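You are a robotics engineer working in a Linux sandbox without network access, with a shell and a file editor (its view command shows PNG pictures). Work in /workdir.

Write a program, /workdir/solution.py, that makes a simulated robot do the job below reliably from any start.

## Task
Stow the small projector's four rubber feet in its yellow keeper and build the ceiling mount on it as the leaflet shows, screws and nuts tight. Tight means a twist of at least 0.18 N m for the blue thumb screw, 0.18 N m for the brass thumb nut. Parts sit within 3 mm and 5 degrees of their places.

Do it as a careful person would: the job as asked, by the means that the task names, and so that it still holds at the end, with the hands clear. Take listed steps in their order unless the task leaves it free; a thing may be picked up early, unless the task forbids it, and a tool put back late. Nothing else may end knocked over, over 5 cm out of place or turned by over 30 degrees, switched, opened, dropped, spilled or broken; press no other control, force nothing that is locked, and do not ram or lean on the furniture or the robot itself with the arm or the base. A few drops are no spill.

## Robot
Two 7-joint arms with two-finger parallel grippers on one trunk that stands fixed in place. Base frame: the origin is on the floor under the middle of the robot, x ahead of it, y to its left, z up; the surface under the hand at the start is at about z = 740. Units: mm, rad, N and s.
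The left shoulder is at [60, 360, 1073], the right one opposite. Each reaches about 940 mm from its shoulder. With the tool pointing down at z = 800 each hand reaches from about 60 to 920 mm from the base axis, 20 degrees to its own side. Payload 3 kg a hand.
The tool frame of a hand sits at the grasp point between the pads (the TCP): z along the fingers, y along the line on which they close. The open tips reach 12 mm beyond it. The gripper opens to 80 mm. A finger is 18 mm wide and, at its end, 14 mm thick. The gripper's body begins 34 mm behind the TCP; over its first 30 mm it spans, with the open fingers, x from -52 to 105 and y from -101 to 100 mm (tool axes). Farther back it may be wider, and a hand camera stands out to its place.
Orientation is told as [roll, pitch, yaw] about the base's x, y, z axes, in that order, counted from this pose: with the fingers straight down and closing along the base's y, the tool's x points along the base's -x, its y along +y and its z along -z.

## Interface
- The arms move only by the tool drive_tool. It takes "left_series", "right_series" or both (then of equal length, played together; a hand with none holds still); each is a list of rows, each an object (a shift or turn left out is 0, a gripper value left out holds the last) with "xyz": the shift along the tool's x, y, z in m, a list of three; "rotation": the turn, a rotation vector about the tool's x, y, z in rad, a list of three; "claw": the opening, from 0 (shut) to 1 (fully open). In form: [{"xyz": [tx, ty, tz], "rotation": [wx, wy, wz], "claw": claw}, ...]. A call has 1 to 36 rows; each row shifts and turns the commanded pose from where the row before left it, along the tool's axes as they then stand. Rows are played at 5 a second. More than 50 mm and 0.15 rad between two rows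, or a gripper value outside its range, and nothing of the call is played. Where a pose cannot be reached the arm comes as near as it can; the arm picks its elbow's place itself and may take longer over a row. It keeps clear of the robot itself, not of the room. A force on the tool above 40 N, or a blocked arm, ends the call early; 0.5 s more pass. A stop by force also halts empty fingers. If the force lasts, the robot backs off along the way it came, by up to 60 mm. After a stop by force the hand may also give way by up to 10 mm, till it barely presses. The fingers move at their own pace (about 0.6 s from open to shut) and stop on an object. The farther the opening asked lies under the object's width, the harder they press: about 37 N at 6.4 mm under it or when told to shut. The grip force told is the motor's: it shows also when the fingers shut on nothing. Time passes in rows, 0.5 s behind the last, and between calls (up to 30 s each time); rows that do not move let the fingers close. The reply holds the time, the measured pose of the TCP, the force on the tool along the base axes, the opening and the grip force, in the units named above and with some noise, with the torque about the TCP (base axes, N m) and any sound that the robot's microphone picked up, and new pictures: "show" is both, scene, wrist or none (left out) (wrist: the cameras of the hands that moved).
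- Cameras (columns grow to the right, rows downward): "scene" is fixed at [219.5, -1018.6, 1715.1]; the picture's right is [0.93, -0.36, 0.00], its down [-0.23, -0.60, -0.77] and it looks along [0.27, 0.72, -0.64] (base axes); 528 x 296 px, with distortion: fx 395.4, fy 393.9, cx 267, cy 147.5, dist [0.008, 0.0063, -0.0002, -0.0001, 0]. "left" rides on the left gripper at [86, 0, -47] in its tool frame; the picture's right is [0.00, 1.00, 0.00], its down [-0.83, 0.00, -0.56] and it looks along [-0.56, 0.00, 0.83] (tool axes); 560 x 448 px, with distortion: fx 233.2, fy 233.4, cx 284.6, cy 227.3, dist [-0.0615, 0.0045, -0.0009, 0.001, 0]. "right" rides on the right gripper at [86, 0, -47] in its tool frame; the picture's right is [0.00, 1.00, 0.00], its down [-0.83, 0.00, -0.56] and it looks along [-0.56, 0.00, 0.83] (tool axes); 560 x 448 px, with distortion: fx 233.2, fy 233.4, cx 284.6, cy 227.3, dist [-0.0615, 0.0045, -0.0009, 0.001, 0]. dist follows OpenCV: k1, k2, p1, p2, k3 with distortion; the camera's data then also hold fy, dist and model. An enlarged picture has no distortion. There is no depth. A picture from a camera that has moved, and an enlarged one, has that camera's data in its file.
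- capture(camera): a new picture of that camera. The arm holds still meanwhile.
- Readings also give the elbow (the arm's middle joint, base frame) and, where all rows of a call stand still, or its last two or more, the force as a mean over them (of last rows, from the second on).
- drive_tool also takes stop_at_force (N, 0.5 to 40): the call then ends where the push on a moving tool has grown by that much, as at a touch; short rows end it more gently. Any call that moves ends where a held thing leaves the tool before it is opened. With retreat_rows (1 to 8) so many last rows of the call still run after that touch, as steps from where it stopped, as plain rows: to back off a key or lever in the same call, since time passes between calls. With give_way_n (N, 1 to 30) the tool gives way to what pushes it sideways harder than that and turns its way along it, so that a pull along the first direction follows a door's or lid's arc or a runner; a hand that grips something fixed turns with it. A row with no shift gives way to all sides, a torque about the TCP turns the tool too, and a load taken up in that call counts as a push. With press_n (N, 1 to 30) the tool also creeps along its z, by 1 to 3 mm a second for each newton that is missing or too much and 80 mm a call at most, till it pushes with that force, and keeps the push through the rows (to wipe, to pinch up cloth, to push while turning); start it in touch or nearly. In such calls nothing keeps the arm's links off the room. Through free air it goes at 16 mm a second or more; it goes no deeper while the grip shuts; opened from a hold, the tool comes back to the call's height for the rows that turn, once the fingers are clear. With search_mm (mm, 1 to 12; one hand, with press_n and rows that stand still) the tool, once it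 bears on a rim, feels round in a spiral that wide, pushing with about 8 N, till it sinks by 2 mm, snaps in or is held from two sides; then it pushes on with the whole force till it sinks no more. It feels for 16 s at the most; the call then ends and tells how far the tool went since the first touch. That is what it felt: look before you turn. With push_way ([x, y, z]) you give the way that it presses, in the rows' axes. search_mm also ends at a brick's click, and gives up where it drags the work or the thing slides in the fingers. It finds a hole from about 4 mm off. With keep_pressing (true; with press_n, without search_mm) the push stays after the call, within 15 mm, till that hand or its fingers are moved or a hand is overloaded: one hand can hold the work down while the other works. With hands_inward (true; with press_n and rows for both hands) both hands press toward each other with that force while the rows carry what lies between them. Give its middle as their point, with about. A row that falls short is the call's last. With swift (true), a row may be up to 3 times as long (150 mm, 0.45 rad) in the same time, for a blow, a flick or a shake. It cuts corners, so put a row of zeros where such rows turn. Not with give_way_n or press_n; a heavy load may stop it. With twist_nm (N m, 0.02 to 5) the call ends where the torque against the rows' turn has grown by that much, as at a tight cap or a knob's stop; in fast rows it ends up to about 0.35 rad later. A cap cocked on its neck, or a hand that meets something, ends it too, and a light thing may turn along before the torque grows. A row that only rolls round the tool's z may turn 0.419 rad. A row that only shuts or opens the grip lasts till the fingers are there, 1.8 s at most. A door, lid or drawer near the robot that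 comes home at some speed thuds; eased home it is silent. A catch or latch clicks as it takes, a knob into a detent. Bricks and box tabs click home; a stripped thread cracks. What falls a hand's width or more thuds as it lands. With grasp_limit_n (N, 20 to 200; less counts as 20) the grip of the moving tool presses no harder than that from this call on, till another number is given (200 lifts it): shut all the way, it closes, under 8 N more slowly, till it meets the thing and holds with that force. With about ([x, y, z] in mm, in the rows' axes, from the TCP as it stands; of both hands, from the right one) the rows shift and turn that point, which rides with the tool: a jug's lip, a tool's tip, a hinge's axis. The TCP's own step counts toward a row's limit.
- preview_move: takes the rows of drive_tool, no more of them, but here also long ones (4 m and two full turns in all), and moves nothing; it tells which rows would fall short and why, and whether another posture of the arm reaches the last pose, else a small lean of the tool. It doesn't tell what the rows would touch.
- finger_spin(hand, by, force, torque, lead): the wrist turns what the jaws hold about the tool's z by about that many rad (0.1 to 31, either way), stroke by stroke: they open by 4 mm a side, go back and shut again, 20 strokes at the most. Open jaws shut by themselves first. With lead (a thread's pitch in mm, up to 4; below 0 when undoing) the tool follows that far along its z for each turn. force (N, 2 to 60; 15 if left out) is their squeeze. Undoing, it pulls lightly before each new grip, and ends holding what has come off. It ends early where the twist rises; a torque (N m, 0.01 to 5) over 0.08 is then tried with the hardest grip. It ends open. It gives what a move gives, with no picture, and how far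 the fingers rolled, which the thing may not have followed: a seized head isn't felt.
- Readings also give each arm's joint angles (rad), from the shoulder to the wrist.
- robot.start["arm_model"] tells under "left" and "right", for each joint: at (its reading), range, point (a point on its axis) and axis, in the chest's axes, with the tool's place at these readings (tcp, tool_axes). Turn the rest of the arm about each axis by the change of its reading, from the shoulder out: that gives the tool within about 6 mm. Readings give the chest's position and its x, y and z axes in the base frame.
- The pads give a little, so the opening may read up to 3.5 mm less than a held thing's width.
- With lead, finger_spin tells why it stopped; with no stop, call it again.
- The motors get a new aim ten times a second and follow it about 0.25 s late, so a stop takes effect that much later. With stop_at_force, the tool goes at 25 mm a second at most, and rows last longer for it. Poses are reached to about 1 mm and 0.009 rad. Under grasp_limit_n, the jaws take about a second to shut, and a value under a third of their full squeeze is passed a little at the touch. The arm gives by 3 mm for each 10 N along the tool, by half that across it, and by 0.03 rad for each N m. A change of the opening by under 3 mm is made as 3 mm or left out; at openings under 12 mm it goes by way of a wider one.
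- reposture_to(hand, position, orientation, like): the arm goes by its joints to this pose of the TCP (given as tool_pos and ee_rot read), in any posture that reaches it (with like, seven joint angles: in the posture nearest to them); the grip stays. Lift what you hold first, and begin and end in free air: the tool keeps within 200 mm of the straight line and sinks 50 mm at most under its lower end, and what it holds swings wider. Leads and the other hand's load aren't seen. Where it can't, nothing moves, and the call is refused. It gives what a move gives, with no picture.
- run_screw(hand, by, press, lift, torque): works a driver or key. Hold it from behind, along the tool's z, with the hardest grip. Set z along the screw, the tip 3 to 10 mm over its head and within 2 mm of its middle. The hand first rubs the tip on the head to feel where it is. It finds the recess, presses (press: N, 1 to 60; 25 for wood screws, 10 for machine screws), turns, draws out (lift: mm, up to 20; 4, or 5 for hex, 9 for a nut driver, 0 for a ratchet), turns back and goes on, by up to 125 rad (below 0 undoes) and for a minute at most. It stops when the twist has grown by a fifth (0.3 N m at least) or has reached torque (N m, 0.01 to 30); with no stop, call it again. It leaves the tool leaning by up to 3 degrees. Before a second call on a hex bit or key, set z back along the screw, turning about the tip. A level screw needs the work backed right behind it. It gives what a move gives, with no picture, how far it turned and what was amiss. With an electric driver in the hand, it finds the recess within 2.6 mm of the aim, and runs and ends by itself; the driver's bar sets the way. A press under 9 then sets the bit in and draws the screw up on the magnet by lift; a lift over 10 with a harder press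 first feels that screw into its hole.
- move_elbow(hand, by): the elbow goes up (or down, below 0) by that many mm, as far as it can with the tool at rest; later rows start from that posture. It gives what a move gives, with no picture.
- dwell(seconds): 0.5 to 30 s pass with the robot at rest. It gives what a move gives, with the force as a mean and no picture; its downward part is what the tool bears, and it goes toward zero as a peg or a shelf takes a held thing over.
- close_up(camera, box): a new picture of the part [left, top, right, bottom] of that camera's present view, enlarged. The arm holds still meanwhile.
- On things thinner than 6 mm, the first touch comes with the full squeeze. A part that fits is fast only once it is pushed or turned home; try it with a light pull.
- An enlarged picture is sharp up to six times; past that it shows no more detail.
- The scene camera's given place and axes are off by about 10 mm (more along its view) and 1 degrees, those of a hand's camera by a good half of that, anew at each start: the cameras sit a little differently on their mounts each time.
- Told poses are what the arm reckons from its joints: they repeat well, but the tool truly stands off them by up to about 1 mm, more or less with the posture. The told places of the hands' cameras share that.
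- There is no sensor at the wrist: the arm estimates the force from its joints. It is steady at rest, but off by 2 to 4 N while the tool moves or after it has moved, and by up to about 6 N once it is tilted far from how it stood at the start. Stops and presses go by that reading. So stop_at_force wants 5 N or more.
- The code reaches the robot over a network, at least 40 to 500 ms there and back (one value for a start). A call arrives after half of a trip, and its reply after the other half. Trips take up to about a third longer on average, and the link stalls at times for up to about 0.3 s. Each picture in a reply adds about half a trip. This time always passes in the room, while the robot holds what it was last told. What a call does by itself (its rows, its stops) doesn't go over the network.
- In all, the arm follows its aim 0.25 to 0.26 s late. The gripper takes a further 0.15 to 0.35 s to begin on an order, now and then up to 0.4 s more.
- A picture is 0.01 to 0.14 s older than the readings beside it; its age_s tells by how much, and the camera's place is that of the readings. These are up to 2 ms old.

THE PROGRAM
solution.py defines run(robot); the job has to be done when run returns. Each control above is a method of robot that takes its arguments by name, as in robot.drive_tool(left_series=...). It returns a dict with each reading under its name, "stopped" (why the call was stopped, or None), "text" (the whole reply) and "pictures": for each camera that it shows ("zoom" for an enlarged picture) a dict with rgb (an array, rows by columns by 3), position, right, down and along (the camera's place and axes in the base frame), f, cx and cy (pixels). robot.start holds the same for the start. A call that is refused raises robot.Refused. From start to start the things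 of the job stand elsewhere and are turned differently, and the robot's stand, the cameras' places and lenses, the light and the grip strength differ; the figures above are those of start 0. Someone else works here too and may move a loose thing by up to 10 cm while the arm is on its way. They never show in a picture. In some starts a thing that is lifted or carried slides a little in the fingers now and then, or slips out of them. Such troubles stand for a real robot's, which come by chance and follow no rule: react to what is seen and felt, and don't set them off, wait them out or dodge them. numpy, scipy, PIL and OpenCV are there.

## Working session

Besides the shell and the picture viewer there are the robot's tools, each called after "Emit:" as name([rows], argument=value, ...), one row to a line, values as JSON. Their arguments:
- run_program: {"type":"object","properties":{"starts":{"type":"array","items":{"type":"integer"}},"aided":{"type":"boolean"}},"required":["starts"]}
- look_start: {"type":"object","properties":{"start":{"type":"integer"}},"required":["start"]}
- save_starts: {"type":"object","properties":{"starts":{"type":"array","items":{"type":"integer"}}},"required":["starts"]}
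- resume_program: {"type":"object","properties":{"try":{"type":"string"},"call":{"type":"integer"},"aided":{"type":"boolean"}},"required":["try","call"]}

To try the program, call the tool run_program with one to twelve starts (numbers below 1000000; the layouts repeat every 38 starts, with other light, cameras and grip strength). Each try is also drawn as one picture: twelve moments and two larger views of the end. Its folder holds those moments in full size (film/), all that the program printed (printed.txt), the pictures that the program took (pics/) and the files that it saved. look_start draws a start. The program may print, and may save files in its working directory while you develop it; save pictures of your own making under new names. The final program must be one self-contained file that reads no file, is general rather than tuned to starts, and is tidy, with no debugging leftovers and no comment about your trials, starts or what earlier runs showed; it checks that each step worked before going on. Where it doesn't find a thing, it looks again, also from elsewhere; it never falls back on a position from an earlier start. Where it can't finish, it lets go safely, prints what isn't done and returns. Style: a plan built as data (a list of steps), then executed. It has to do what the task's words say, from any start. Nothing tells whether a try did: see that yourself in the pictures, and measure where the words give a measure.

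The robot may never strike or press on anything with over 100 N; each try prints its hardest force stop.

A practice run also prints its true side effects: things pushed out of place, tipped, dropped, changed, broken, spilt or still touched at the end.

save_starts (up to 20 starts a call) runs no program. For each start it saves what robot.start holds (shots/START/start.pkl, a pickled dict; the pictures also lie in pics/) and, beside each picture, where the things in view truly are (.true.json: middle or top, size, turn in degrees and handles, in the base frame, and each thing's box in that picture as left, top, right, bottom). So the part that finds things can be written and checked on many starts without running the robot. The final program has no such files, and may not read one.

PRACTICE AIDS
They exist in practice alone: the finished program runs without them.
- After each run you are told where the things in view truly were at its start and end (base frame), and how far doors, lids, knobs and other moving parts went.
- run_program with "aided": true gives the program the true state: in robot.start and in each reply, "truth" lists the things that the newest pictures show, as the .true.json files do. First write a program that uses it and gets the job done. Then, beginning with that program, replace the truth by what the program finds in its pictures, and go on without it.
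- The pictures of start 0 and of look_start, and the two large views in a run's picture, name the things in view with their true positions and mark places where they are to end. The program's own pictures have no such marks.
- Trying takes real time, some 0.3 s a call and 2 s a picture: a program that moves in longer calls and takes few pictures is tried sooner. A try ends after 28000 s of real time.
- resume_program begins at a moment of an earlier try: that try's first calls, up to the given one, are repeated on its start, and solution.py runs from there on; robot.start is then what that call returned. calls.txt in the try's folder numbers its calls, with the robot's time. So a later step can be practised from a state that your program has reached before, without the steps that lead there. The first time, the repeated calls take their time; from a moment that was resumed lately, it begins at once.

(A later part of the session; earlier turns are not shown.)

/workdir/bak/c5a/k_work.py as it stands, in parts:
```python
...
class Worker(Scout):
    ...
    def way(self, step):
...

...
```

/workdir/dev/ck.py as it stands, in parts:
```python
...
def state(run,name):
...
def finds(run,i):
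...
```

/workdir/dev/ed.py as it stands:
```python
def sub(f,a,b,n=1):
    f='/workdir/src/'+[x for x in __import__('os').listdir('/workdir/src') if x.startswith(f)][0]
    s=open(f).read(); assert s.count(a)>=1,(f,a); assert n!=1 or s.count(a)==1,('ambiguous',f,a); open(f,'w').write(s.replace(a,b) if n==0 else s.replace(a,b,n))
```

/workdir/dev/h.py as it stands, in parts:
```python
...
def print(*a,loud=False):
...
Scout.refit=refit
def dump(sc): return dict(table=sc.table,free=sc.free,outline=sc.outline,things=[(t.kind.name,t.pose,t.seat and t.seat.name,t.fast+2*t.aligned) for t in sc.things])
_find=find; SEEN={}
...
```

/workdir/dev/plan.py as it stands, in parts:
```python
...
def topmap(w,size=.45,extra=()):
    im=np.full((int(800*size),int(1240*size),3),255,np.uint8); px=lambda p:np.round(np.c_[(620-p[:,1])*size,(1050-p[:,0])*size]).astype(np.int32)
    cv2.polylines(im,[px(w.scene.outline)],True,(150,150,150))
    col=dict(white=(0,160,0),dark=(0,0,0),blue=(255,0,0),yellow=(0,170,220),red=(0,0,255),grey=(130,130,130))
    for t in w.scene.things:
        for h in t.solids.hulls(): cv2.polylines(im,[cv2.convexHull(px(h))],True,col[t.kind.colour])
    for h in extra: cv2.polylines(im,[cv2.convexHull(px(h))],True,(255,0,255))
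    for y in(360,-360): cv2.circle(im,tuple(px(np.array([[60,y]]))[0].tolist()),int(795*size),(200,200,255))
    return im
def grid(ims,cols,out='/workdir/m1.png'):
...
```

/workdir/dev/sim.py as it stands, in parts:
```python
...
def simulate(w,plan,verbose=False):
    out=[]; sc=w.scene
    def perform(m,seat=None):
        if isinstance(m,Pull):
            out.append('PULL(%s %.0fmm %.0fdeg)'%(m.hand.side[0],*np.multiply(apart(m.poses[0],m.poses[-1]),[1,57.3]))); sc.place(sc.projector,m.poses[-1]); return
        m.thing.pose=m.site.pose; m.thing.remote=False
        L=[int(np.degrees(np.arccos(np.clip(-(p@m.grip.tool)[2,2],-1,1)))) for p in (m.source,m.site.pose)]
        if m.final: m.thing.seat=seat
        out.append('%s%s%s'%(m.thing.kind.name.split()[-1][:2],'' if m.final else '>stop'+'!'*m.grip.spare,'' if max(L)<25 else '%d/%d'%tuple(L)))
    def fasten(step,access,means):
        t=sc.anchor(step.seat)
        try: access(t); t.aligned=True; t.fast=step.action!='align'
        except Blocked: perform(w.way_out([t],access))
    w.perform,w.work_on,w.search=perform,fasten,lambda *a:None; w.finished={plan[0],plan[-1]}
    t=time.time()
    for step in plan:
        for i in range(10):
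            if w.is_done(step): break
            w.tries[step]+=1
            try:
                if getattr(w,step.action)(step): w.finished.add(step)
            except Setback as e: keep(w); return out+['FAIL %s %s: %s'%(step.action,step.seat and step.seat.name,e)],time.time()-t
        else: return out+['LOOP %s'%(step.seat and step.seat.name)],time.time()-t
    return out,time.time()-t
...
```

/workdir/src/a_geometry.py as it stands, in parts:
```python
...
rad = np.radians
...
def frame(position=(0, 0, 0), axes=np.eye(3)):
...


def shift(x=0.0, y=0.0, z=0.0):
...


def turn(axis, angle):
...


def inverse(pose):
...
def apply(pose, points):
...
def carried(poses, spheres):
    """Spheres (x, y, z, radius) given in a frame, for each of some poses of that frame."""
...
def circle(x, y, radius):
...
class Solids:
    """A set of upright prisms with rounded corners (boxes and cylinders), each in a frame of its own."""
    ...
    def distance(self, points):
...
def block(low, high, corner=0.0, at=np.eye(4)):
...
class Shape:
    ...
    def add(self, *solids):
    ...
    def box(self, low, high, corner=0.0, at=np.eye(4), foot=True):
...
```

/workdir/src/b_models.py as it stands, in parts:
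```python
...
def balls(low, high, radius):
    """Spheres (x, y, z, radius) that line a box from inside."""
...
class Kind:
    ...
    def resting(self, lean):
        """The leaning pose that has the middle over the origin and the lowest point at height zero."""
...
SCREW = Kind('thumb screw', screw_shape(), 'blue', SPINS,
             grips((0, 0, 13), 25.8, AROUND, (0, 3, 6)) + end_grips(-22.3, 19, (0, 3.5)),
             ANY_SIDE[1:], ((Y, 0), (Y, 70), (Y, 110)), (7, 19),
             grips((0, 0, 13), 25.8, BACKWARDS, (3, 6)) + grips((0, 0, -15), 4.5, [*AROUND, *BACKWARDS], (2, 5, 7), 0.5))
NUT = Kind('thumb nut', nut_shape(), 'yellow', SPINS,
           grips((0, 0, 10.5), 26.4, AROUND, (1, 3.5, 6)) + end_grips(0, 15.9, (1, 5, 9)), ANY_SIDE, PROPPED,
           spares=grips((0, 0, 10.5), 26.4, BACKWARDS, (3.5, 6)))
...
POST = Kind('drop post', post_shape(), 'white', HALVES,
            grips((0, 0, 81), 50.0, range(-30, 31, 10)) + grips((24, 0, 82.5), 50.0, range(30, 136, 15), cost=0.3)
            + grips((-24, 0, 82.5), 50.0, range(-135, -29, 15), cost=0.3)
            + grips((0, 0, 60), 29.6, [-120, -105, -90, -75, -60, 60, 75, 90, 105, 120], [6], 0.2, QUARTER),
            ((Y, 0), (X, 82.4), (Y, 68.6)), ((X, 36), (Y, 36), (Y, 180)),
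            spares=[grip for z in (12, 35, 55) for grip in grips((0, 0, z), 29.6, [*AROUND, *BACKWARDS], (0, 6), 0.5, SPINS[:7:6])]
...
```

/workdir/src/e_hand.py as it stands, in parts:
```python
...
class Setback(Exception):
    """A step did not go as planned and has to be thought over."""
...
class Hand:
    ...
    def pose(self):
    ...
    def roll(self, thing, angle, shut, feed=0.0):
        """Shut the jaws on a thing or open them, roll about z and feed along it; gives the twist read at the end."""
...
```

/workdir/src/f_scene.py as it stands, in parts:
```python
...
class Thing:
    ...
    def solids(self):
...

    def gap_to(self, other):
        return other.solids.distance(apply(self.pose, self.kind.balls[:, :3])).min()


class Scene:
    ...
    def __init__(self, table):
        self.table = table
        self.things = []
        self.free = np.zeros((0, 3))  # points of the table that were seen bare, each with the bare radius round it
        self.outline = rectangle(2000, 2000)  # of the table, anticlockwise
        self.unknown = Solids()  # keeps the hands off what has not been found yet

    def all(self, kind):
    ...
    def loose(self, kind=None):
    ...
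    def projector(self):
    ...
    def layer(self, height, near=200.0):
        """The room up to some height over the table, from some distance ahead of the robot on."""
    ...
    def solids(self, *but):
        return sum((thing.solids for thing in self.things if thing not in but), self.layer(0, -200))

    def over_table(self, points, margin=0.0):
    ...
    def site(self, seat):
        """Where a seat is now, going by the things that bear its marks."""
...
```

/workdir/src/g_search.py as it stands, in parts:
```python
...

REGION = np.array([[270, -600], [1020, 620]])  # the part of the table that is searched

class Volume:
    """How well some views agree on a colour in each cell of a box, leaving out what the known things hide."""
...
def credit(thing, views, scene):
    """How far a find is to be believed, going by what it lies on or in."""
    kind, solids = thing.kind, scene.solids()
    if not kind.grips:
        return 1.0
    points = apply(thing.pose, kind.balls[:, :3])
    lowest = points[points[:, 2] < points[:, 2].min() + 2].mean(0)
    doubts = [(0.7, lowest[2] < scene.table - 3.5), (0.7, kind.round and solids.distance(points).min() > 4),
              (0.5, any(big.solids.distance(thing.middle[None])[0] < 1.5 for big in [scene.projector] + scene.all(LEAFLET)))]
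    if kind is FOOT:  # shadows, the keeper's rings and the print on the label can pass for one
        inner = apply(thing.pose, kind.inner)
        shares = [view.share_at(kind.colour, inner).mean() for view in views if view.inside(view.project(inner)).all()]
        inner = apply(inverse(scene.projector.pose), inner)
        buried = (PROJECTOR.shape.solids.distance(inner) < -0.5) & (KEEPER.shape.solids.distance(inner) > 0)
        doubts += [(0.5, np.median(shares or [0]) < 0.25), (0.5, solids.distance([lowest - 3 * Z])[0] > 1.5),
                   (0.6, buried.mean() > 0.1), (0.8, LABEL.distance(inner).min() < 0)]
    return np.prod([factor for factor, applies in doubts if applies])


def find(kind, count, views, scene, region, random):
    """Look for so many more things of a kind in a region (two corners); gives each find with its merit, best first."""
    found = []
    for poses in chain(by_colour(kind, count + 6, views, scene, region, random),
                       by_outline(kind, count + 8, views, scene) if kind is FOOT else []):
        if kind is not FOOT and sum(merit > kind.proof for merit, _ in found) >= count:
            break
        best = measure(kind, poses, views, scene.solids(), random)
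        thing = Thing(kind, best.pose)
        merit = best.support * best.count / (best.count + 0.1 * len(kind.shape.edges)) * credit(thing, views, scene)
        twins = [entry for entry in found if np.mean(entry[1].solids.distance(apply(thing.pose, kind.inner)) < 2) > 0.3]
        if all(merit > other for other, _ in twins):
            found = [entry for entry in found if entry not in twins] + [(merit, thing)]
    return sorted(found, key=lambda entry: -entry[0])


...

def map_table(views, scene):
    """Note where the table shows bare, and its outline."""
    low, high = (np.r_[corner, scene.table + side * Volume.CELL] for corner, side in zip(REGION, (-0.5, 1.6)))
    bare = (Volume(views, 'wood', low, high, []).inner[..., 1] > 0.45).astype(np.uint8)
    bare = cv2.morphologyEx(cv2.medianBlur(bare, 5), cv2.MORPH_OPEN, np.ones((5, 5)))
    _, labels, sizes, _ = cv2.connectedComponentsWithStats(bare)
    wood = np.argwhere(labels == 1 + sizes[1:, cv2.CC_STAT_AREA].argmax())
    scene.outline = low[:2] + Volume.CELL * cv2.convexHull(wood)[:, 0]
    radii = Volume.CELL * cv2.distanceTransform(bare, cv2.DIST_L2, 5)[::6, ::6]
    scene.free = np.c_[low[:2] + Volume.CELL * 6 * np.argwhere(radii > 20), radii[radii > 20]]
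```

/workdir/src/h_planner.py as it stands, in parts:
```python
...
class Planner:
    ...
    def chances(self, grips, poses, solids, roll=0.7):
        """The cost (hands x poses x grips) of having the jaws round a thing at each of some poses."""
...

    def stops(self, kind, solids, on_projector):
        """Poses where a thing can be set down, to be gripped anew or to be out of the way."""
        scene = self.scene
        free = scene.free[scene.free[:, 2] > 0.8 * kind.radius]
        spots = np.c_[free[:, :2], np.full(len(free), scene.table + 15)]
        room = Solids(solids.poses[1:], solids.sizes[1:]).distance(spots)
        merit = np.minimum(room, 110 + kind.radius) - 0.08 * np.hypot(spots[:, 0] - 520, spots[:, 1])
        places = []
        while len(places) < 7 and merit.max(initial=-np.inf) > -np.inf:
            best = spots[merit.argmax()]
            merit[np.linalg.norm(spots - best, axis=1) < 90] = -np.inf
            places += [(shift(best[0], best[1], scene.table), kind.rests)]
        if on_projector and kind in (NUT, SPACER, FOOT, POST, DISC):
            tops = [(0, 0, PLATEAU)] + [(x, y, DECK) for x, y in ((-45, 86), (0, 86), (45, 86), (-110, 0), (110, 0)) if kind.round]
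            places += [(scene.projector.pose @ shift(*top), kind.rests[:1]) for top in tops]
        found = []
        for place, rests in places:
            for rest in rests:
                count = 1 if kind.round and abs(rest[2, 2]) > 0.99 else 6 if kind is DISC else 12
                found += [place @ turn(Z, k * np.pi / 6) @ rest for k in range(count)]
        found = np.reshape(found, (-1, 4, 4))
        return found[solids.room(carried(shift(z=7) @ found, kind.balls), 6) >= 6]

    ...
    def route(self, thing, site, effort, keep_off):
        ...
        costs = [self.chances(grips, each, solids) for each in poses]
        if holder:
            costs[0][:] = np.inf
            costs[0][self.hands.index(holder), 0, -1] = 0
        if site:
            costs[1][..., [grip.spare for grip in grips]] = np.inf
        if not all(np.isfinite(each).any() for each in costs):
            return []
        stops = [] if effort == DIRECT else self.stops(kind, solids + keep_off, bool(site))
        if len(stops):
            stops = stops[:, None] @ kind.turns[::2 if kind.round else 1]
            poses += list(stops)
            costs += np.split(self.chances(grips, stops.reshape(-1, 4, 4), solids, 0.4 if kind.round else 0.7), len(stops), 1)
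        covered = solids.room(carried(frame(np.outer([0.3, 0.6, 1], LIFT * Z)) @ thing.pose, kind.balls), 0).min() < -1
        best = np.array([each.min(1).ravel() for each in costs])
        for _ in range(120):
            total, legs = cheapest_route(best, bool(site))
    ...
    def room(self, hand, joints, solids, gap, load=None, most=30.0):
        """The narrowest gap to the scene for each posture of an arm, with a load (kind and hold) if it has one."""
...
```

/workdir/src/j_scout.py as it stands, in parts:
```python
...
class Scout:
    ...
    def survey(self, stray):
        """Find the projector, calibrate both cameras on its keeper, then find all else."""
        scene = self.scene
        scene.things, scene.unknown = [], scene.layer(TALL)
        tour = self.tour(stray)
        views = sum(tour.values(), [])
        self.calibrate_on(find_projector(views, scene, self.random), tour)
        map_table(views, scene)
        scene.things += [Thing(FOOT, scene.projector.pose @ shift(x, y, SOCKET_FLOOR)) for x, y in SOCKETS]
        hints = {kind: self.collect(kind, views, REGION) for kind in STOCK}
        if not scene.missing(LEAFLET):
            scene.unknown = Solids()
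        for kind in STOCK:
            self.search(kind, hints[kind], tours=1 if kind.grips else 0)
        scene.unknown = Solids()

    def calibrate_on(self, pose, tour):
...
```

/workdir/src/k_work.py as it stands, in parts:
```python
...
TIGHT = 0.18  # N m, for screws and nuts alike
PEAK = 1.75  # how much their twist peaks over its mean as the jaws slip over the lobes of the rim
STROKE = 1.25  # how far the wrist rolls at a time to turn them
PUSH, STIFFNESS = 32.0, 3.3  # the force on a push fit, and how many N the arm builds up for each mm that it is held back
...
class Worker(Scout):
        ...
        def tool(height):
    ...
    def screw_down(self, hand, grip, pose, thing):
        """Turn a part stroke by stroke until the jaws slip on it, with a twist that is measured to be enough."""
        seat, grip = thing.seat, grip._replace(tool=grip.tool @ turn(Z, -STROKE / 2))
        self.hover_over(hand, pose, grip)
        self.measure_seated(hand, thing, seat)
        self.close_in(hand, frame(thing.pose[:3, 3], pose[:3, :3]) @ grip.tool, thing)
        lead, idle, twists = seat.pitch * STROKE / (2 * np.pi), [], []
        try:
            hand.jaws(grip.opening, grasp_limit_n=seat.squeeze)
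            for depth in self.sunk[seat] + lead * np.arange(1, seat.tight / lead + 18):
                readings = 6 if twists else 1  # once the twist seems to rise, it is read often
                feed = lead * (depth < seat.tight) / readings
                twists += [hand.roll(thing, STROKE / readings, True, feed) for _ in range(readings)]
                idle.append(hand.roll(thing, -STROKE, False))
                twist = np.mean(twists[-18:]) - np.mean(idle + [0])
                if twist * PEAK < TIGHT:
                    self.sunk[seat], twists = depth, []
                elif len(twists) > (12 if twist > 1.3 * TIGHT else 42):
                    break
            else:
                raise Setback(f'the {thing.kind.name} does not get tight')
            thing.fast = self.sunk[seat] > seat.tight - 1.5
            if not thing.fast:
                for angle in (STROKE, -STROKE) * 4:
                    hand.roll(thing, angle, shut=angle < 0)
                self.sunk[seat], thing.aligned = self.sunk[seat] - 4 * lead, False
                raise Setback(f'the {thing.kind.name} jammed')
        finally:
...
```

View /workdir/m1.png

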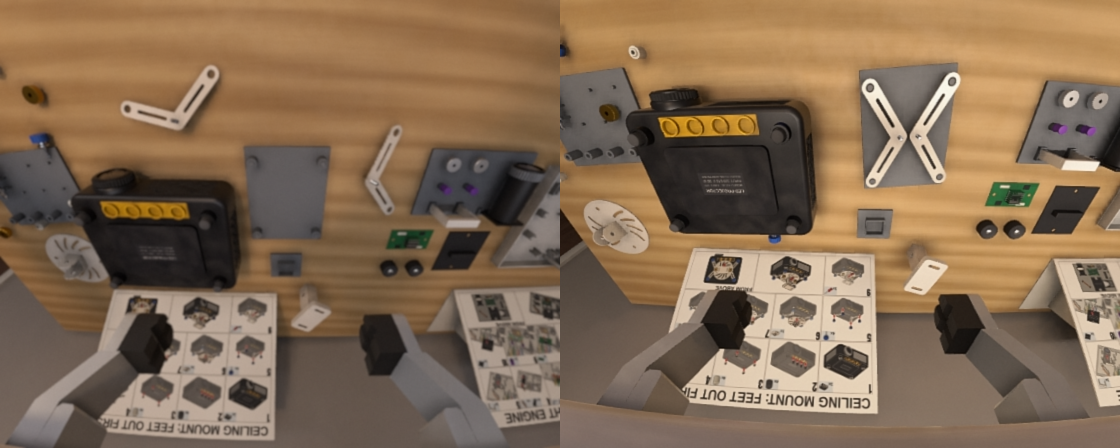

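```bash
cd /workdir
python - <<'E'
exec(open('/workdir/dev/ed.py').read())
sub('g','[[270, -600], [1020, 620]]','[[200, -600], [1020, 660]]')
sub('g','''    """Note where the table shows bare, and its outline."""''','''    """Note where the table shows bare, and its outline; gives low boxes over the places where it is covered."""''')
sub('g','''    bare = (Volume(views, 'wood', low, high, []).inner[..., 1] > 0.45).astype(np.uint8)
    bare = cv2.morphologyEx(cv2.medianBlur(bare, 5), cv2.MORPH_OPEN, np.ones((5, 5)))
''','''    share = Volume(views, 'wood', low, high, []).inner[..., 1]
    bare, covered = (cv2.morphologyEx(cv2.medianBlur(mask.astype(np.uint8), 5), cv2.MORPH_OPEN, np.ones((size, size)))
                     for mask, size in ((share > 0.45, 5), (share < 0.2, 9)))
''')
sub('g','''radii[radii > 20]]
''','''radii[radii > 20]]
    boxes = Volume.CELL * cv2.connectedComponentsWithStats(covered)[2][1:, [1, 0, 3, 2]]
    return [block(low + [x, y, 0], low + [x + length, y + width, 35]) for x, y, length, width in boxes]
''')
sub('g','''    doubts = [(0.7, lowest''','''    doubts = [(0.0, any(thing.is_twin(known) for known in scene.all(kind))), (0.7, lowest''')
sub('g','''(0.7, lowest[2] < scene.table - 3.5), (0.7, kind.round and''','''(0.7, lowest[2] < scene.table - 3.5),
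              (0.7, kind.round and''')
sub('g','''if np.mean(entry[1].solids.distance(apply(thing.pose, kind.inner)) < 2) > 0.3]''','''if thing.is_twin(entry[1])]''')
sub('f','''    def gap_to(self, other):''','''    def is_twin(self, other):
        return np.mean(other.solids.distance(apply(self.pose, self.kind.inner)) < 2) > 0.3

    def gap_to(self, other):''')
sub('f','''        self.unknown = Solids()  #''','''        self.clutter = Solids()  # keeps the hands off what is not part of the job
        self.unknown = Solids()  #''')
sub('f','''self.layer(0, -200))''','''self.layer(0, -200) + self.clutter)''')
sub('j','''        map_table(views, scene)
''','''        boxes = map_table(views, scene)
''')
sub('j','''tours=1 if kind.grips else 0)
        scene.unknown = Solids()''','''tours=1 if kind.grips else 0)
        known = np.vstack([apply(thing.pose, thing.kind.balls[:, :3]) for thing in scene.things]) * [1, 1, 0] + scene.table * Z
        scene.unknown, scene.clutter = Solids(), sum((box for box in boxes if box.distance(known).min() > 20), Solids())''')
sub('h','''    def stops(self, kind, solids, on_projector):
        """Poses where a thing can be set down, to be gripped anew or to be out of the way."""
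        scene = self.scene
        free = scene.free[scene.free[:, 2] > 0.8 * kind.radius]
''','''    def stops(self, thing, solids, on_projector):
        """Poses where a thing can be set down, to be gripped anew or to be out of the way."""
        scene, kind = self.scene, thing.kind
        free = scene.free[(scene.free[:, 2] > 0.8 * kind.radius) & scene.over_table(scene.free, 100)]
        topples = [kind.resting(turn(Y, rad(115)))] * (kind is SCREW and bool(thing.pose[2, 2] < -0.6))  # onto its side
''')
sub('h','''scene.table), kind.rests)]''','''scene.table), kind.rests + topples)]''')
sub('h','''self.stops(kind, solids + keep_off''','''self.stops(thing, solids + keep_off''')
sub('k','''        lead, idle, twists = seat.pitch * STROKE / (2 * np.pi), [], []
''','''        lead, rising, idle, slow = seat.pitch * STROKE / (2 * np.pi), False, [], []
''')
s=open('src/k_work.py').read(); a=s.index("            for depth in self.sunk[seat]"); b=s.index("            else:\n                raise Setback(f'the {thing.kind.name} does not get tight')")
s=s[:a]+'''            for depth in np.arange(self.sunk[seat] + lead, max(self.sunk[seat], seat.tight) + 16 * lead, lead):
                count = 7 if rising or depth > seat.tight else 1  # the twist peaks at the rim's lobes, so it is read often
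                twists = [hand.roll(thing, STROKE / count, True, lead * (depth < seat.tight) / count) for _ in range(count)]
                idle.append(hand.roll(thing, -STROKE, False))
                rising, slow = np.mean(twists) - np.mean(idle + [0]) > TIGHT / 2, slow[-7:] + [twists] if count > 1 else []
                if not rising:
                    self.sunk[seat] = depth
                elif len(slow) > 2 and np.mean(slow, 0).max() - np.mean(idle) > TIGHT + 1.5 * TWIST_NOISE / np.sqrt(len(slow)):
                    break
'''+s[b:]
s=s.replace("PEAK = 1.75  # how much their twist peaks over its mean as the jaws slip over the lobes of the rim\n","TWIST_NOISE = 0.1  # of one reading\n")
open('src/k_work.py','w').write(s)
E
sed -i 's/def dump(sc): return dict(table=sc.table,/def dump(sc): return dict(clutter=(sc.clutter.poses,sc.clutter.sizes),table=sc.table,/; s/    sc=w.scene; sc.table,sc.free,sc.outline=st\[.table.\],st\[.free.\],st\[.outline.\]; sc.things=\[\]/&; sc.clutter=Solids(*st.get("clutter",()))/' dev/h.py
sed -i 's/^    sc.table,sc.free,sc.outline=st\[.table.\],st\[.free.\],st\[.outline.\]; sc.things=\[\]/&; sc.clutter=Solids(*st.get("clutter",()))/' dev/ck.py
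sed -i 's/    for h in extra: cv2/    for h in list(extra)+list(w.scene.clutter.hulls()): cv2/' dev/plan.py
grep -c clutter dev/h.py dev/ck.py dev/plan.py; grep -n "class Solids" -A62 src/a_geometry.py
cat > dev/t.py <<'E'
exec(open('/workdir/dev/sim.py').read().split("if __name__")[0])
I=[]
for r in ('038_start10','038_start8','038_start14','038_start17','035_start2','035_start7'):
    k,c,V,sc,reg,f=finds(r,1); w,plan=state(r,'ck1'); scene=w.scene; boxes=map_table(V,scene)
    known = np.vstack([apply(thing.pose, thing.kind.balls[:, :3]) for thing in scene.things]) * [1, 1, 0] + scene.table * Z
    scene.clutter=sum((box for box in boxes if box.distance(known).min() > 20), Solids()); I.append(topmap(w,.33))
grid(I,3)
w,plan=state('038_start14','ck20'); w.n=14; t=time.time()
for s in plan[:20]:
    if not s.seat: w.finished.add(s)
print(simulate(w,[plan[20]]*3))
E
sed -i 's/w.finished={plan\[0\],plan\[-1\]}/w.finished|={s for s in plan if s.action in("find_things","inspect")}/' dev/sim.py; python dev/t.py
```

```text
dev/h.py:2
dev/ck.py:1
dev/plan.py:1
144:class Solids:
145-    """A set of upright prisms with rounded corners (boxes and cylinders), each in a frame of its own."""
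146-
147-    SIDES = np.arange(16) * np.pi / 8
148-    NORMALS = np.vstack([np.c_[np.cos(SIDES), np.sin(SIDES), np.zeros(16)], Z, -Z])
149-
150-    def __init__(self, poses=(), sizes=()):
151-        self.poses = np.reshape(poses, (-1, 4, 4)).astype(float)
152-        self.sizes = np.reshape(sizes, (-1, 4)).astype(float)  # three half sizes and the corner radius
153-
154-    def __len__(self):
155-        return len(self.sizes)
156-
157-    def __add__(self, other):
158-        return Solids(np.vstack([self.poses, other.poses]), np.vstack([self.sizes, other.sizes]))
159-
160-    def moved(self, pose):
161-        return Solids(pose @ self.poses, self.sizes)
162-
163-    def local(self, points):
164-        return (points[None] - self.poses[:, None, :3, 3]) @ self.poses[:, :3, :3]
165-
166-    def distances(self, points):
167-        """Signed distance from each solid (rows) to each point (columns)."""
168-        over = np.abs(self.local(np.asarray(points, float))) - self.sizes[:, None, :3]
169-        corner = self.sizes[:, None, 3]
170-        x, y, z = over[..., 0] + corner, over[..., 1] + corner, over[..., 2]
171-        side = np.hypot(np.maximum(x, 0), np.maximum(y, 0)) + np.minimum(np.maximum(x, y), 0) - corner
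172-        return np.hypot(np.maximum(side, 0), np.maximum(z, 0)) + np.minimum(np.maximum(side, z), 0)
173-
174-    def distance(self, points):
175-        return self.distances(points).min(0, initial=1e3)
176-
177-    def near(self, point, radius):
178-        keep = self.distances([point])[:, 0] < radius
179-        return Solids(self.poses[keep], self.sizes[keep])
180-
181-    def bounds(self):
182-        """The lowest and the highest corner of a box in base axes round each solid."""
183-        axes, corner = self.poses[:, :3, :3], self.sizes[:, 3:]
184-        core = self.sizes[:, :3] - corner * [1, 1, 0]
185-        half = (np.abs(axes) @ core[..., None])[..., 0] + corner * np.hypot(axes[..., 0], axes[..., 1])
186-        return self.poses[:, :3, 3] - half, self.poses[:, :3, 3] + half
187-
188-    def room(self, spheres, most):
189-        """The narrowest gap, up to most, between the solids and each group of spheres (groups x spheres x 4)."""
190-        flat = spheres.reshape(-1, 4)
191-        gaps = np.full(len(flat), float(most))
192-        low, high = (np.ascontiguousarray((flat[:, :3] + side * (flat[:, 3:] + most)).T) for side in (-1, 1))
193-        starts, ends = self.bounds()
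194-        for k in np.flatnonzero(((starts < high.max(1, initial=-1e9)) & (ends > low.min(1, initial=1e9))).all(1)):
195-            near = np.flatnonzero(low[2] < ends[k, 2])
196-            for axis in (0, 1):
197-                near = near[(low[axis, near] < ends[k, axis]) & (high[axis, near] > starts[k, axis])]
198-            gap = Solids(self.poses[k], self.sizes[k]).distances(flat[near, :3])[0] - flat[near, 3]
199-            gaps[near] = np.minimum(gaps[near], gap)
200-        return gaps.reshape(spheres.shape[:2]).min(1, initial=most)
201-
202-    def hits(self, eye, points, shrink=0.25):
203-        """For each ray from the eye to a point, the share of its length at which it first meets a solid."""
204-        if not len(self) or not len(points):
205-            return np.full(len(points), np.inf)
206-        corner = self.sizes[:, 3:]
(['sc>stop!20/43', 'sc39/74'], 5.635462045669556)
```

View /workdir/m1.png

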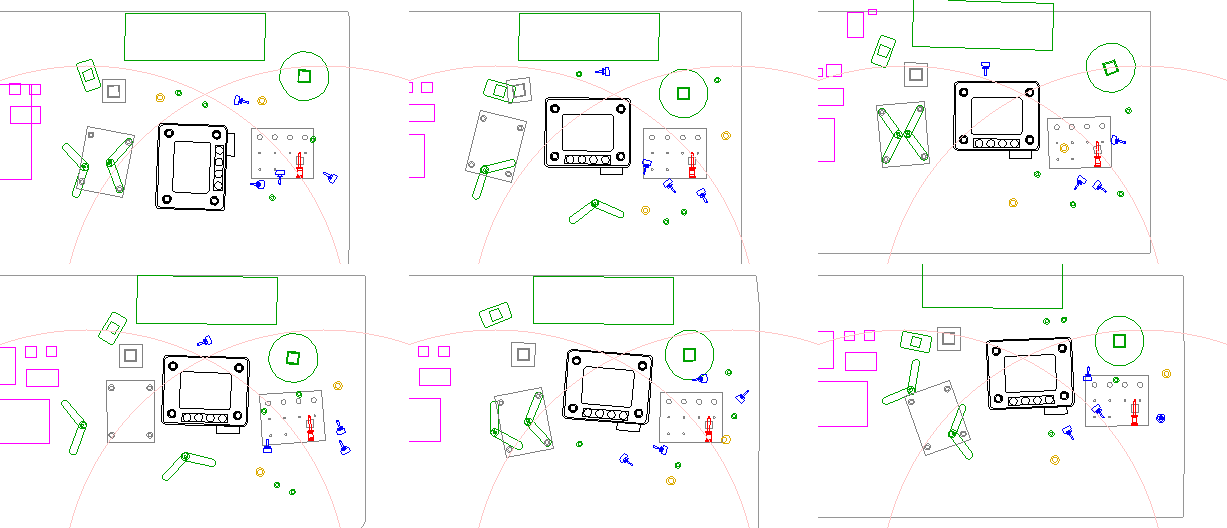

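```bash
cd /workdir; sed -i 's/\[1020, 660\]/[1020, 620]/' src/g_search.py; cat > dev/drop.py <<'E'
# offline: drop a part somewhere under its way and see whether the planner copes.  drop.py SEED COUNT [steps]
exec(open('/workdir/dev/sim.py').read().split("if __name__")[0])
import signal
RUNS=sorted({x.split('/')[-2] for x in glob.glob('/workdir/runs/0[3-9]*/ck36.pkl') if x.split('/')[-2]>'035'})
def case(seed,steps=(2,6,11,14,15,16,17,20,29,30,31,34,35)):
    r=np.random.default_rng(seed); run=RUNS[:6][r.integers(6)]; k=steps[r.integers(len(steps))]; w,plan=state(run,'ck%d'%k); sc=w.scene; seat=plan[k].seat; kind=seat.kind
    t=sc.loose(kind)[0]; a,b=t.middle,sc.site(seat).pose[:3,3]; sol=sc.solids(t)
    for _ in range(300):
        p=a+(b-a)*r.uniform()+r.normal(size=3)*50; rests=kind.rests[1:] if kind is POST else kind.rests; rest=rests[r.integers(len(rests))]
        if not sc.over_table(p[None],20)[0]: continue
        T=frame(np.r_[p[:2],sc.table])@turn(Z,r.uniform(0,6.28))@rest; hs=np.arange(170,-1,-1.0); room=sol.room(carried(frame(np.outer(hs,Z))@T,kind.balls),3)
        if room.min()>0.3: h=0
        else: h=hs[np.argmax(room<0.3)]
        T=frame(h*Z)@T; m=apply(T,kind.middle); under=np.c_[circle(*m[:2],4)[::9],np.full(8,sc.table+h-1.5)]
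        if h<1.5 or (sol.distance(under)<1).all(): break
    t.pose=T; w.n=seed; return w,plan,k,t,run,h
if __name__=='__main__' and len(sys.argv)>2:
  def alarm(*a): raise TimeoutError()
  signal.signal(signal.SIGALRM,alarm)
  for seed in range(int(sys.argv[1]),int(sys.argv[1])+int(sys.argv[2])):
    w,plan,k,t,run,h=case(seed,*([tuple(map(int,sys.argv[3:]))] if sys.argv[3:] else [])); loc=apply(inverse(w.scene.projector.pose),t.middle); tilt=np.degrees(np.arccos(np.clip(t.pose[2,2],-1,1)))
    last=max(j for j,s in enumerate(plan) if s.seat and s.action=='place' and s.seat.kind is t.kind); signal.alarm(60); m0=t.middle
    try: o,dt=simulate(w,plan[k:last+1])
    except TimeoutError: o,dt=['TIMEOUT'],60
    signal.alarm(0); print(seed,'BAD' if o[-1][:4] in('FAIL','LOOP','TIME') else 'ok',run[4:],k,t.kind.name,m0.round(),'loc',loc.round(),'tilt %.0f h %.0f %.0fs'%(tilt,h,dt),*o,flush=True)
E
(python dev/drop.py 0 70 > /tmp/d1.txt 2>&1 &) ; timeout 560 python dev/drop.py 100 70 > /tmp/d2.txt 2>&1; cat /tmp/d1.txt /tmp/d2.txt | grep -c " ok "; cat /tmp/d1.txt /tmp/d2.txt | grep -v " ok " | cut -c1-200
```

```text
133
2 BAD start8 14 spacer [ 438. -234.  749.] loc [ 319. -115.    9.] tilt 180 h 0 60s TIMEOUT
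37 BAD start2 30 thumb nut [513. -50. 747.] loc [  82. -158.    7.] tilt 180 h 0 60s TIMEOUT
100 BAD start17 31 thumb nut [576.  -9. 858.] loc [ -0. -47. 119.] tilt 180 h 111 60s TIMEOUT
104 BAD start17 31 thumb nut [487. -99. 747.] loc [  76. -148.    8.] tilt 180 h 0 60s TIMEOUT
135 BAD start6 20 thumb screw [779.  11. 753.] loc [ -3. 157.  12.] tilt 90 h 0 60s TIMEOUT
152 BAD start17 11 spacer [379. -17. 748.] loc [ -21. -244.    9.] tilt 180 h 0 60s TIMEOUT
166 BAD start8 30 thumb nut [472. -93. 748.] loc [ 173. -103.    8.] tilt 180 h 0 60s TIMEOUT
```

```bash
cd /workdir; cat /tmp/d1.txt /tmp/d2.txt | grep "tilt 180" | cut -c1-190; cat /tmp/d1.txt /tmp/d2.txt | awk '{for(i=1;i<=NF;i++) if($i ~ /^[0-9]+s$/ && $i+0>20 && $2=="ok") print}' | cut -c1-200; grep -n "def spacer_shape" -A3 src/b_models.py
```

```text
2 BAD start8 14 spacer [ 438. -234.  749.] loc [ 319. -115.    9.] tilt 180 h 0 60s TIMEOUT
37 BAD start2 30 thumb nut [513. -50. 747.] loc [  82. -158.    7.] tilt 180 h 0 60s TIMEOUT
42 ok start2 31 thumb nut [646. -55. 858.] loc [ 77. -25. 119.] tilt 180 h 111 3s nu>stop45/45 nu45/44
62 ok start6 20 thumb screw [674.  -7. 848.] loc [ 15.  52. 108.] tilt 180 h 88 5s sc>stop!23/41 sc39/74
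63 ok start6 20 thumb screw [611. 101. 840.] loc [-92. -11. 100.] tilt 180 h 80 5s sc>stop!23/41 sc39/74
69 ok start2 20 thumb screw [747.  -9. 840.] loc [ 22.  71. 101.] tilt 180 h 80 5s sc>stop!23/41 sc39/74
100 BAD start17 31 thumb nut [576.  -9. 858.] loc [ -0. -47. 119.] tilt 180 h 111 60s TIMEOUT
104 BAD start17 31 thumb nut [487. -99. 747.] loc [  76. -148.    8.] tilt 180 h 0 60s TIMEOUT
124 ok start8 31 thumb nut [612. 166. 828.] loc [-104.   -5.   88.] tilt 180 h 80 4s nu>stop!80/9 nu45/44
138 ok start10 20 thumb screw [563.  50. 849.] loc [ 18.  11. 109.] tilt 180 h 89 5s sc>stop!23/41 sc39/74
145 ok start10 20 thumb screw [560. -88. 760.] loc [  19. -127.   20.] tilt 180 h 0 5s sc>stop!44/20 sc39/74
152 BAD start17 11 spacer [379. -17. 748.] loc [ -21. -244.    9.] tilt 180 h 0 60s TIMEOUT
154 ok start3 20 thumb screw [736.  58. 760.] loc [ 24. 125.  20.] tilt 180 h 0 4s sc>stop!9/55 sc39/74
166 BAD start8 30 thumb nut [472. -93. 748.] loc [ 173. -103.    8.] tilt 180 h 0 60s TIMEOUT
169 ok start8 17 thumb screw [ 551. -141.  767.] loc [210. -19.  27.] tilt 180 h 7 8s sc30/59 sc0/89 sc>stop sc45/45 sc>stop!21/43 sc39/75
66 ok start8 35 locking pin [506. -64. 748.] loc [139. -73.   8.] tilt 83 h 0 40s PULL(l 52mm 27deg) pi>stop!37/35 pi22/30
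39:def spacer_shape():
40-    return Shape(1.0).lathe([(2.75, 1), (2.75, 0), (8.28, 0, 1.2), (8.28, 16.1), (5.4, 16.1), (4.65, 18.6),
41-                             (2.75, 18.6), (2.75, 17.6)])
42-
```

```bash
cd /workdir; python - <<'E'
exec(open('/workdir/dev/ed.py').read())
sub('h','''        topples = [kind.resting(turn(Y, rad(115)))] * (kind is SCREW and bool(thing.pose[2, 2] < -0.6))  # onto its side
''','''        upside_down = kind.round and bool(thing.pose[2, 2] < -0.6)
        topples = [kind.resting(turn(Y, rad(115)))] * (upside_down and kind is SCREW)  # it falls onto its side from there
''')
sub('h','''shift(*top), kind.rests[:1]) for''','''shift(*top), kind.rests[:1 + 2 * upside_down:2]) for''')
E
cat > dev/t.py <<'E'
exec(open('/workdir/dev/drop.py').read().split("if __name__=='__main__' and len(sys.argv)>2")[0])
import cProfile,pstats
w,plan,k,t,run,h=case(135); grid([topmap(w,.6)],1)
cProfile.run('print(simulate(w,plan[k:k+1]))','/tmp/p'); pstats.Stats('/tmp/p').sort_stats('cumtime').print_stats(22)
E
(for s in 2 37 100 104 152 166; do python dev/drop.py $s 1; done > /tmp/d1.txt 2>&1 &); timeout 550 python dev/t.py 2>&1 | cut -c1-150 | grep -v "^$"; cut -c1-200 /tmp/d1.txt
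```

```text
(['PULL(l 39mm 22deg)', 'FAIL place thumb screw 4 in its socket: the thumb screw cannot be got at'], 143.61419987678528)
Fri Jan  1 20:23:16 2027    /tmp/p
         24311959 function calls (24281672 primitive calls) in 143.614 seconds
   Ordered by: cumulative time
   List reduced from 286 to 22 due to restriction <22>
   ncalls  tottime  percall  cumtime  percall filename:lineno(function)
        1    0.000    0.000  143.614  143.614 {built-in method builtins.exec}
        1    0.000    0.000  143.614  143.614 <string>:1(<module>)
        1    0.000    0.000  143.614  143.614 <string>:5(simulate)
        2    0.000    0.000  143.613   71.806 /workdir/src/k_work.py:104(place)
        2    0.000    0.000  142.459   71.229 /workdir/src/k_work.py:150(way_out)
        2    0.000    0.000  142.459   71.229 /workdir/src/h_planner.py:184(make_room)
        2    0.000    0.000  140.169   70.085 /workdir/src/h_planner.py:243(drag)
        8    0.010    0.001  139.670   17.459 /workdir/src/h_planner.py:254(drag_once)
      174    0.009    0.000  138.753    0.797 /workdir/src/h_planner.py:95(choose)
      492    0.049    0.000  138.706    0.282 /workdir/src/h_planner.py:106(route)
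      172    0.005    0.000  137.757    0.801 /workdir/src/h_planner.py:188(possible)
      172    0.001    0.000  137.604    0.800 /workdir/src/k_work.py:122(<lambda>)
13521/2242    0.021    0.000  136.608    0.061 {built-in method builtins.any}
     1377    1.855    0.001  135.789    0.099 /workdir/src/h_planner.py:45(chances)
      168    0.000    0.000  135.475    0.806 /workdir/src/h_planner.py:206(<lambda>)
      336    0.001    0.000  135.475    0.403 /workdir/src/h_planner.py:206(<genexpr>)
     2149    8.429    0.004   69.023    0.032 /workdir/src/d_arm.py:60(postures)
    10951   28.273    0.003   53.508    0.005 /workdir/src/a_geometry.py:188(room)
    25788   16.370    0.001   19.314    0.001 /workdir/src/d_arm.py:3(spin)
     4298    4.112    0.001   19.090    0.004 /workdir/src/d_arm.py:12(two_turns)
    12894    3.219    0.000   14.696    0.001 /workdir/src/d_arm.py:8(angle_about)
    94712   11.874    0.000   11.874    0.000 {method 'reduce' of 'numpy.ufunc' objects}
2 ok start8 14 spacer [ 438. -234.  749.] loc [ 319. -115.    9.] tilt 180 h 0 16s sp>stop! sp>stop44/45 sp>stop29/59 sp
37 BAD start2 30 thumb nut [513. -50. 747.] loc [  82. -158.    7.] tilt 180 h 0 60s TIMEOUT
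100 BAD start17 31 thumb nut [576.  -9. 858.] loc [ -0. -47. 119.] tilt 180 h 111 60s TIMEOUT
```

View /workdir/m1.png

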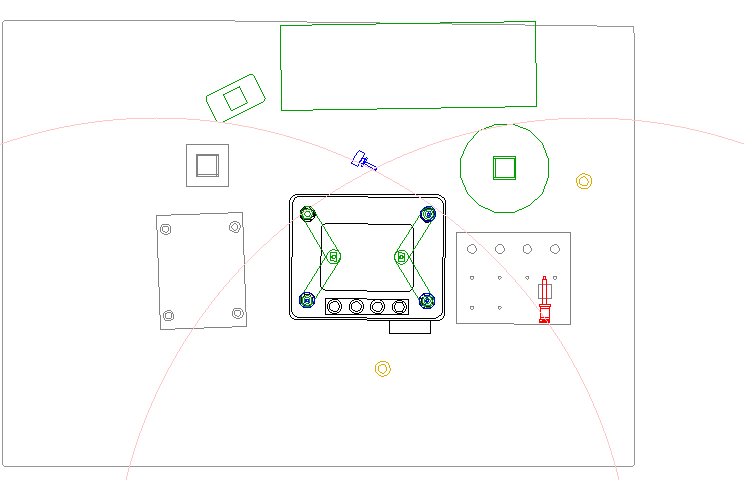

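```bash
cd /workdir; sleep 100; cut -c1-200 /tmp/d1.txt; cat > dev/t.py <<'E'
exec(open('/workdir/dev/drop.py').read().split("if __name__=='__main__' and len(sys.argv)>2")[0])
for seed in (166,37,104,100):
    w,plan,k,t,run,h=case(seed); pl=w.planner; sol=w.scene.solids(t); P=t.pose@NUT.turns
    ang=lambda g:int(np.degrees(np.arctan2(-g.tool[0,2],-g.tool[2,2])))
    for nm,G in (('grips',NUT.grips),('spares',NUT.spares)):
        c=pl.chances(G,P,sol).min((0,1)); print(seed,nm,sorted({ang(g)//5*5 for g,x in zip(G,c) if np.isfinite(x)}))
    if seed==166:
      for s in pl.stops(t,sol,True):
        l=inverse(w.scene.projector.pose)@s
        if l[2,3]>50: c=pl.chances(NUT.grips,s@NUT.turns[::2],sol,.4).min((0,1)); print(l[:3,3].round(),l[2,2].round(),sorted({ang(g) for g,x in zip(NUT.grips,c) if np.isfinite(x)}))
      for s in pl.stops(t,sol,False)[:14:4]: c=pl.chances(NUT.grips,s@NUT.turns[::2],sol,.4).min((0,1)); print('table',s[2,2].round(),sorted({ang(g) for g,x in zip(NUT.grips,c) if np.isfinite(x)}))
E
python dev/t.py; grep -n "^DECK\|DISC_TOP =\|DISC_TOP," src/b_models.py | head
```

```text
2 ok start8 14 spacer [ 438. -234.  749.] loc [ 319. -115.    9.] tilt 180 h 0 16s sp>stop! sp>stop44/45 sp>stop29/59 sp
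37 BAD start2 30 thumb nut [513. -50. 747.] loc [  82. -158.    7.] tilt 180 h 0 60s TIMEOUT
100 BAD start17 31 thumb nut [576.  -9. 858.] loc [ -0. -47. 119.] tilt 180 h 111 60s TIMEOUT
104 BAD start17 31 thumb nut [487. -99. 747.] loc [  76. -148.    8.] tilt 180 h 0 60s TIMEOUT
152 ok start17 11 spacer [379. -17. 748.] loc [ -21. -244.    9.] tilt 180 h 0 17s sp sp sp sp>stop! sp>stop45/45 sp>stop29/59 sp
166 grips []
166 spares [-150, -145, -140, -135, -130, 155, 160, 165, 170, 175]
[-45.  86.  80.] 1.0 [-29, -14, 0, 14, 29]
[-45.  86.  96.] -1.0 []
[-0. 86. 96.] -1.0 []
[45. 86. 80.] 1.0 [-14, 0, 14]
[45. 86. 96.] -1.0 []
[-110.    0.   80.] 1.0 [-59, -45, -29, -14, 0, 14, 29, 45, 59, 75, 90]
[-110.    0.   96.] -1.0 []
[110.   0.  80.] 1.0 [-59, -45, -29, -14, 0, 14, 29, 45, 59, 75, 90]
[110.   0.  96.] -1.0 []
table 1.0 [-14, 0, 14, 29, 45]
table 0.0 [-105, -90, -75, -59, 0, 75, 90, 105, 119, 135]
table 0.0 [-105, -90, -75, -59, -45, 0, 75, 90, 105, 119]
table 0.0 [-105, -90, -75, -59, -45, 0, 75, 90, 105, 119, 135]
37 grips []
37 spares [-150, -145, -140, -135, -130, 155]
104 grips []
104 spares [-145, -140, -135, -130]
100 grips []
100 spares [-180, -175, -170, -165, -160, -155, -150, -145, -135, -130, -125, -120, 110, 125, 130, 135, 145, 150, 155, 160, 165, 170, 175]
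5:DECK, PLATEAU, RING_FLOOR, SOCKET_FLOOR = 80.0, 88.0, 82.0, 89.0
6:ARM_TOP, DISC_TOP, STUD_X = 108.0, 111.0, 56.0
```

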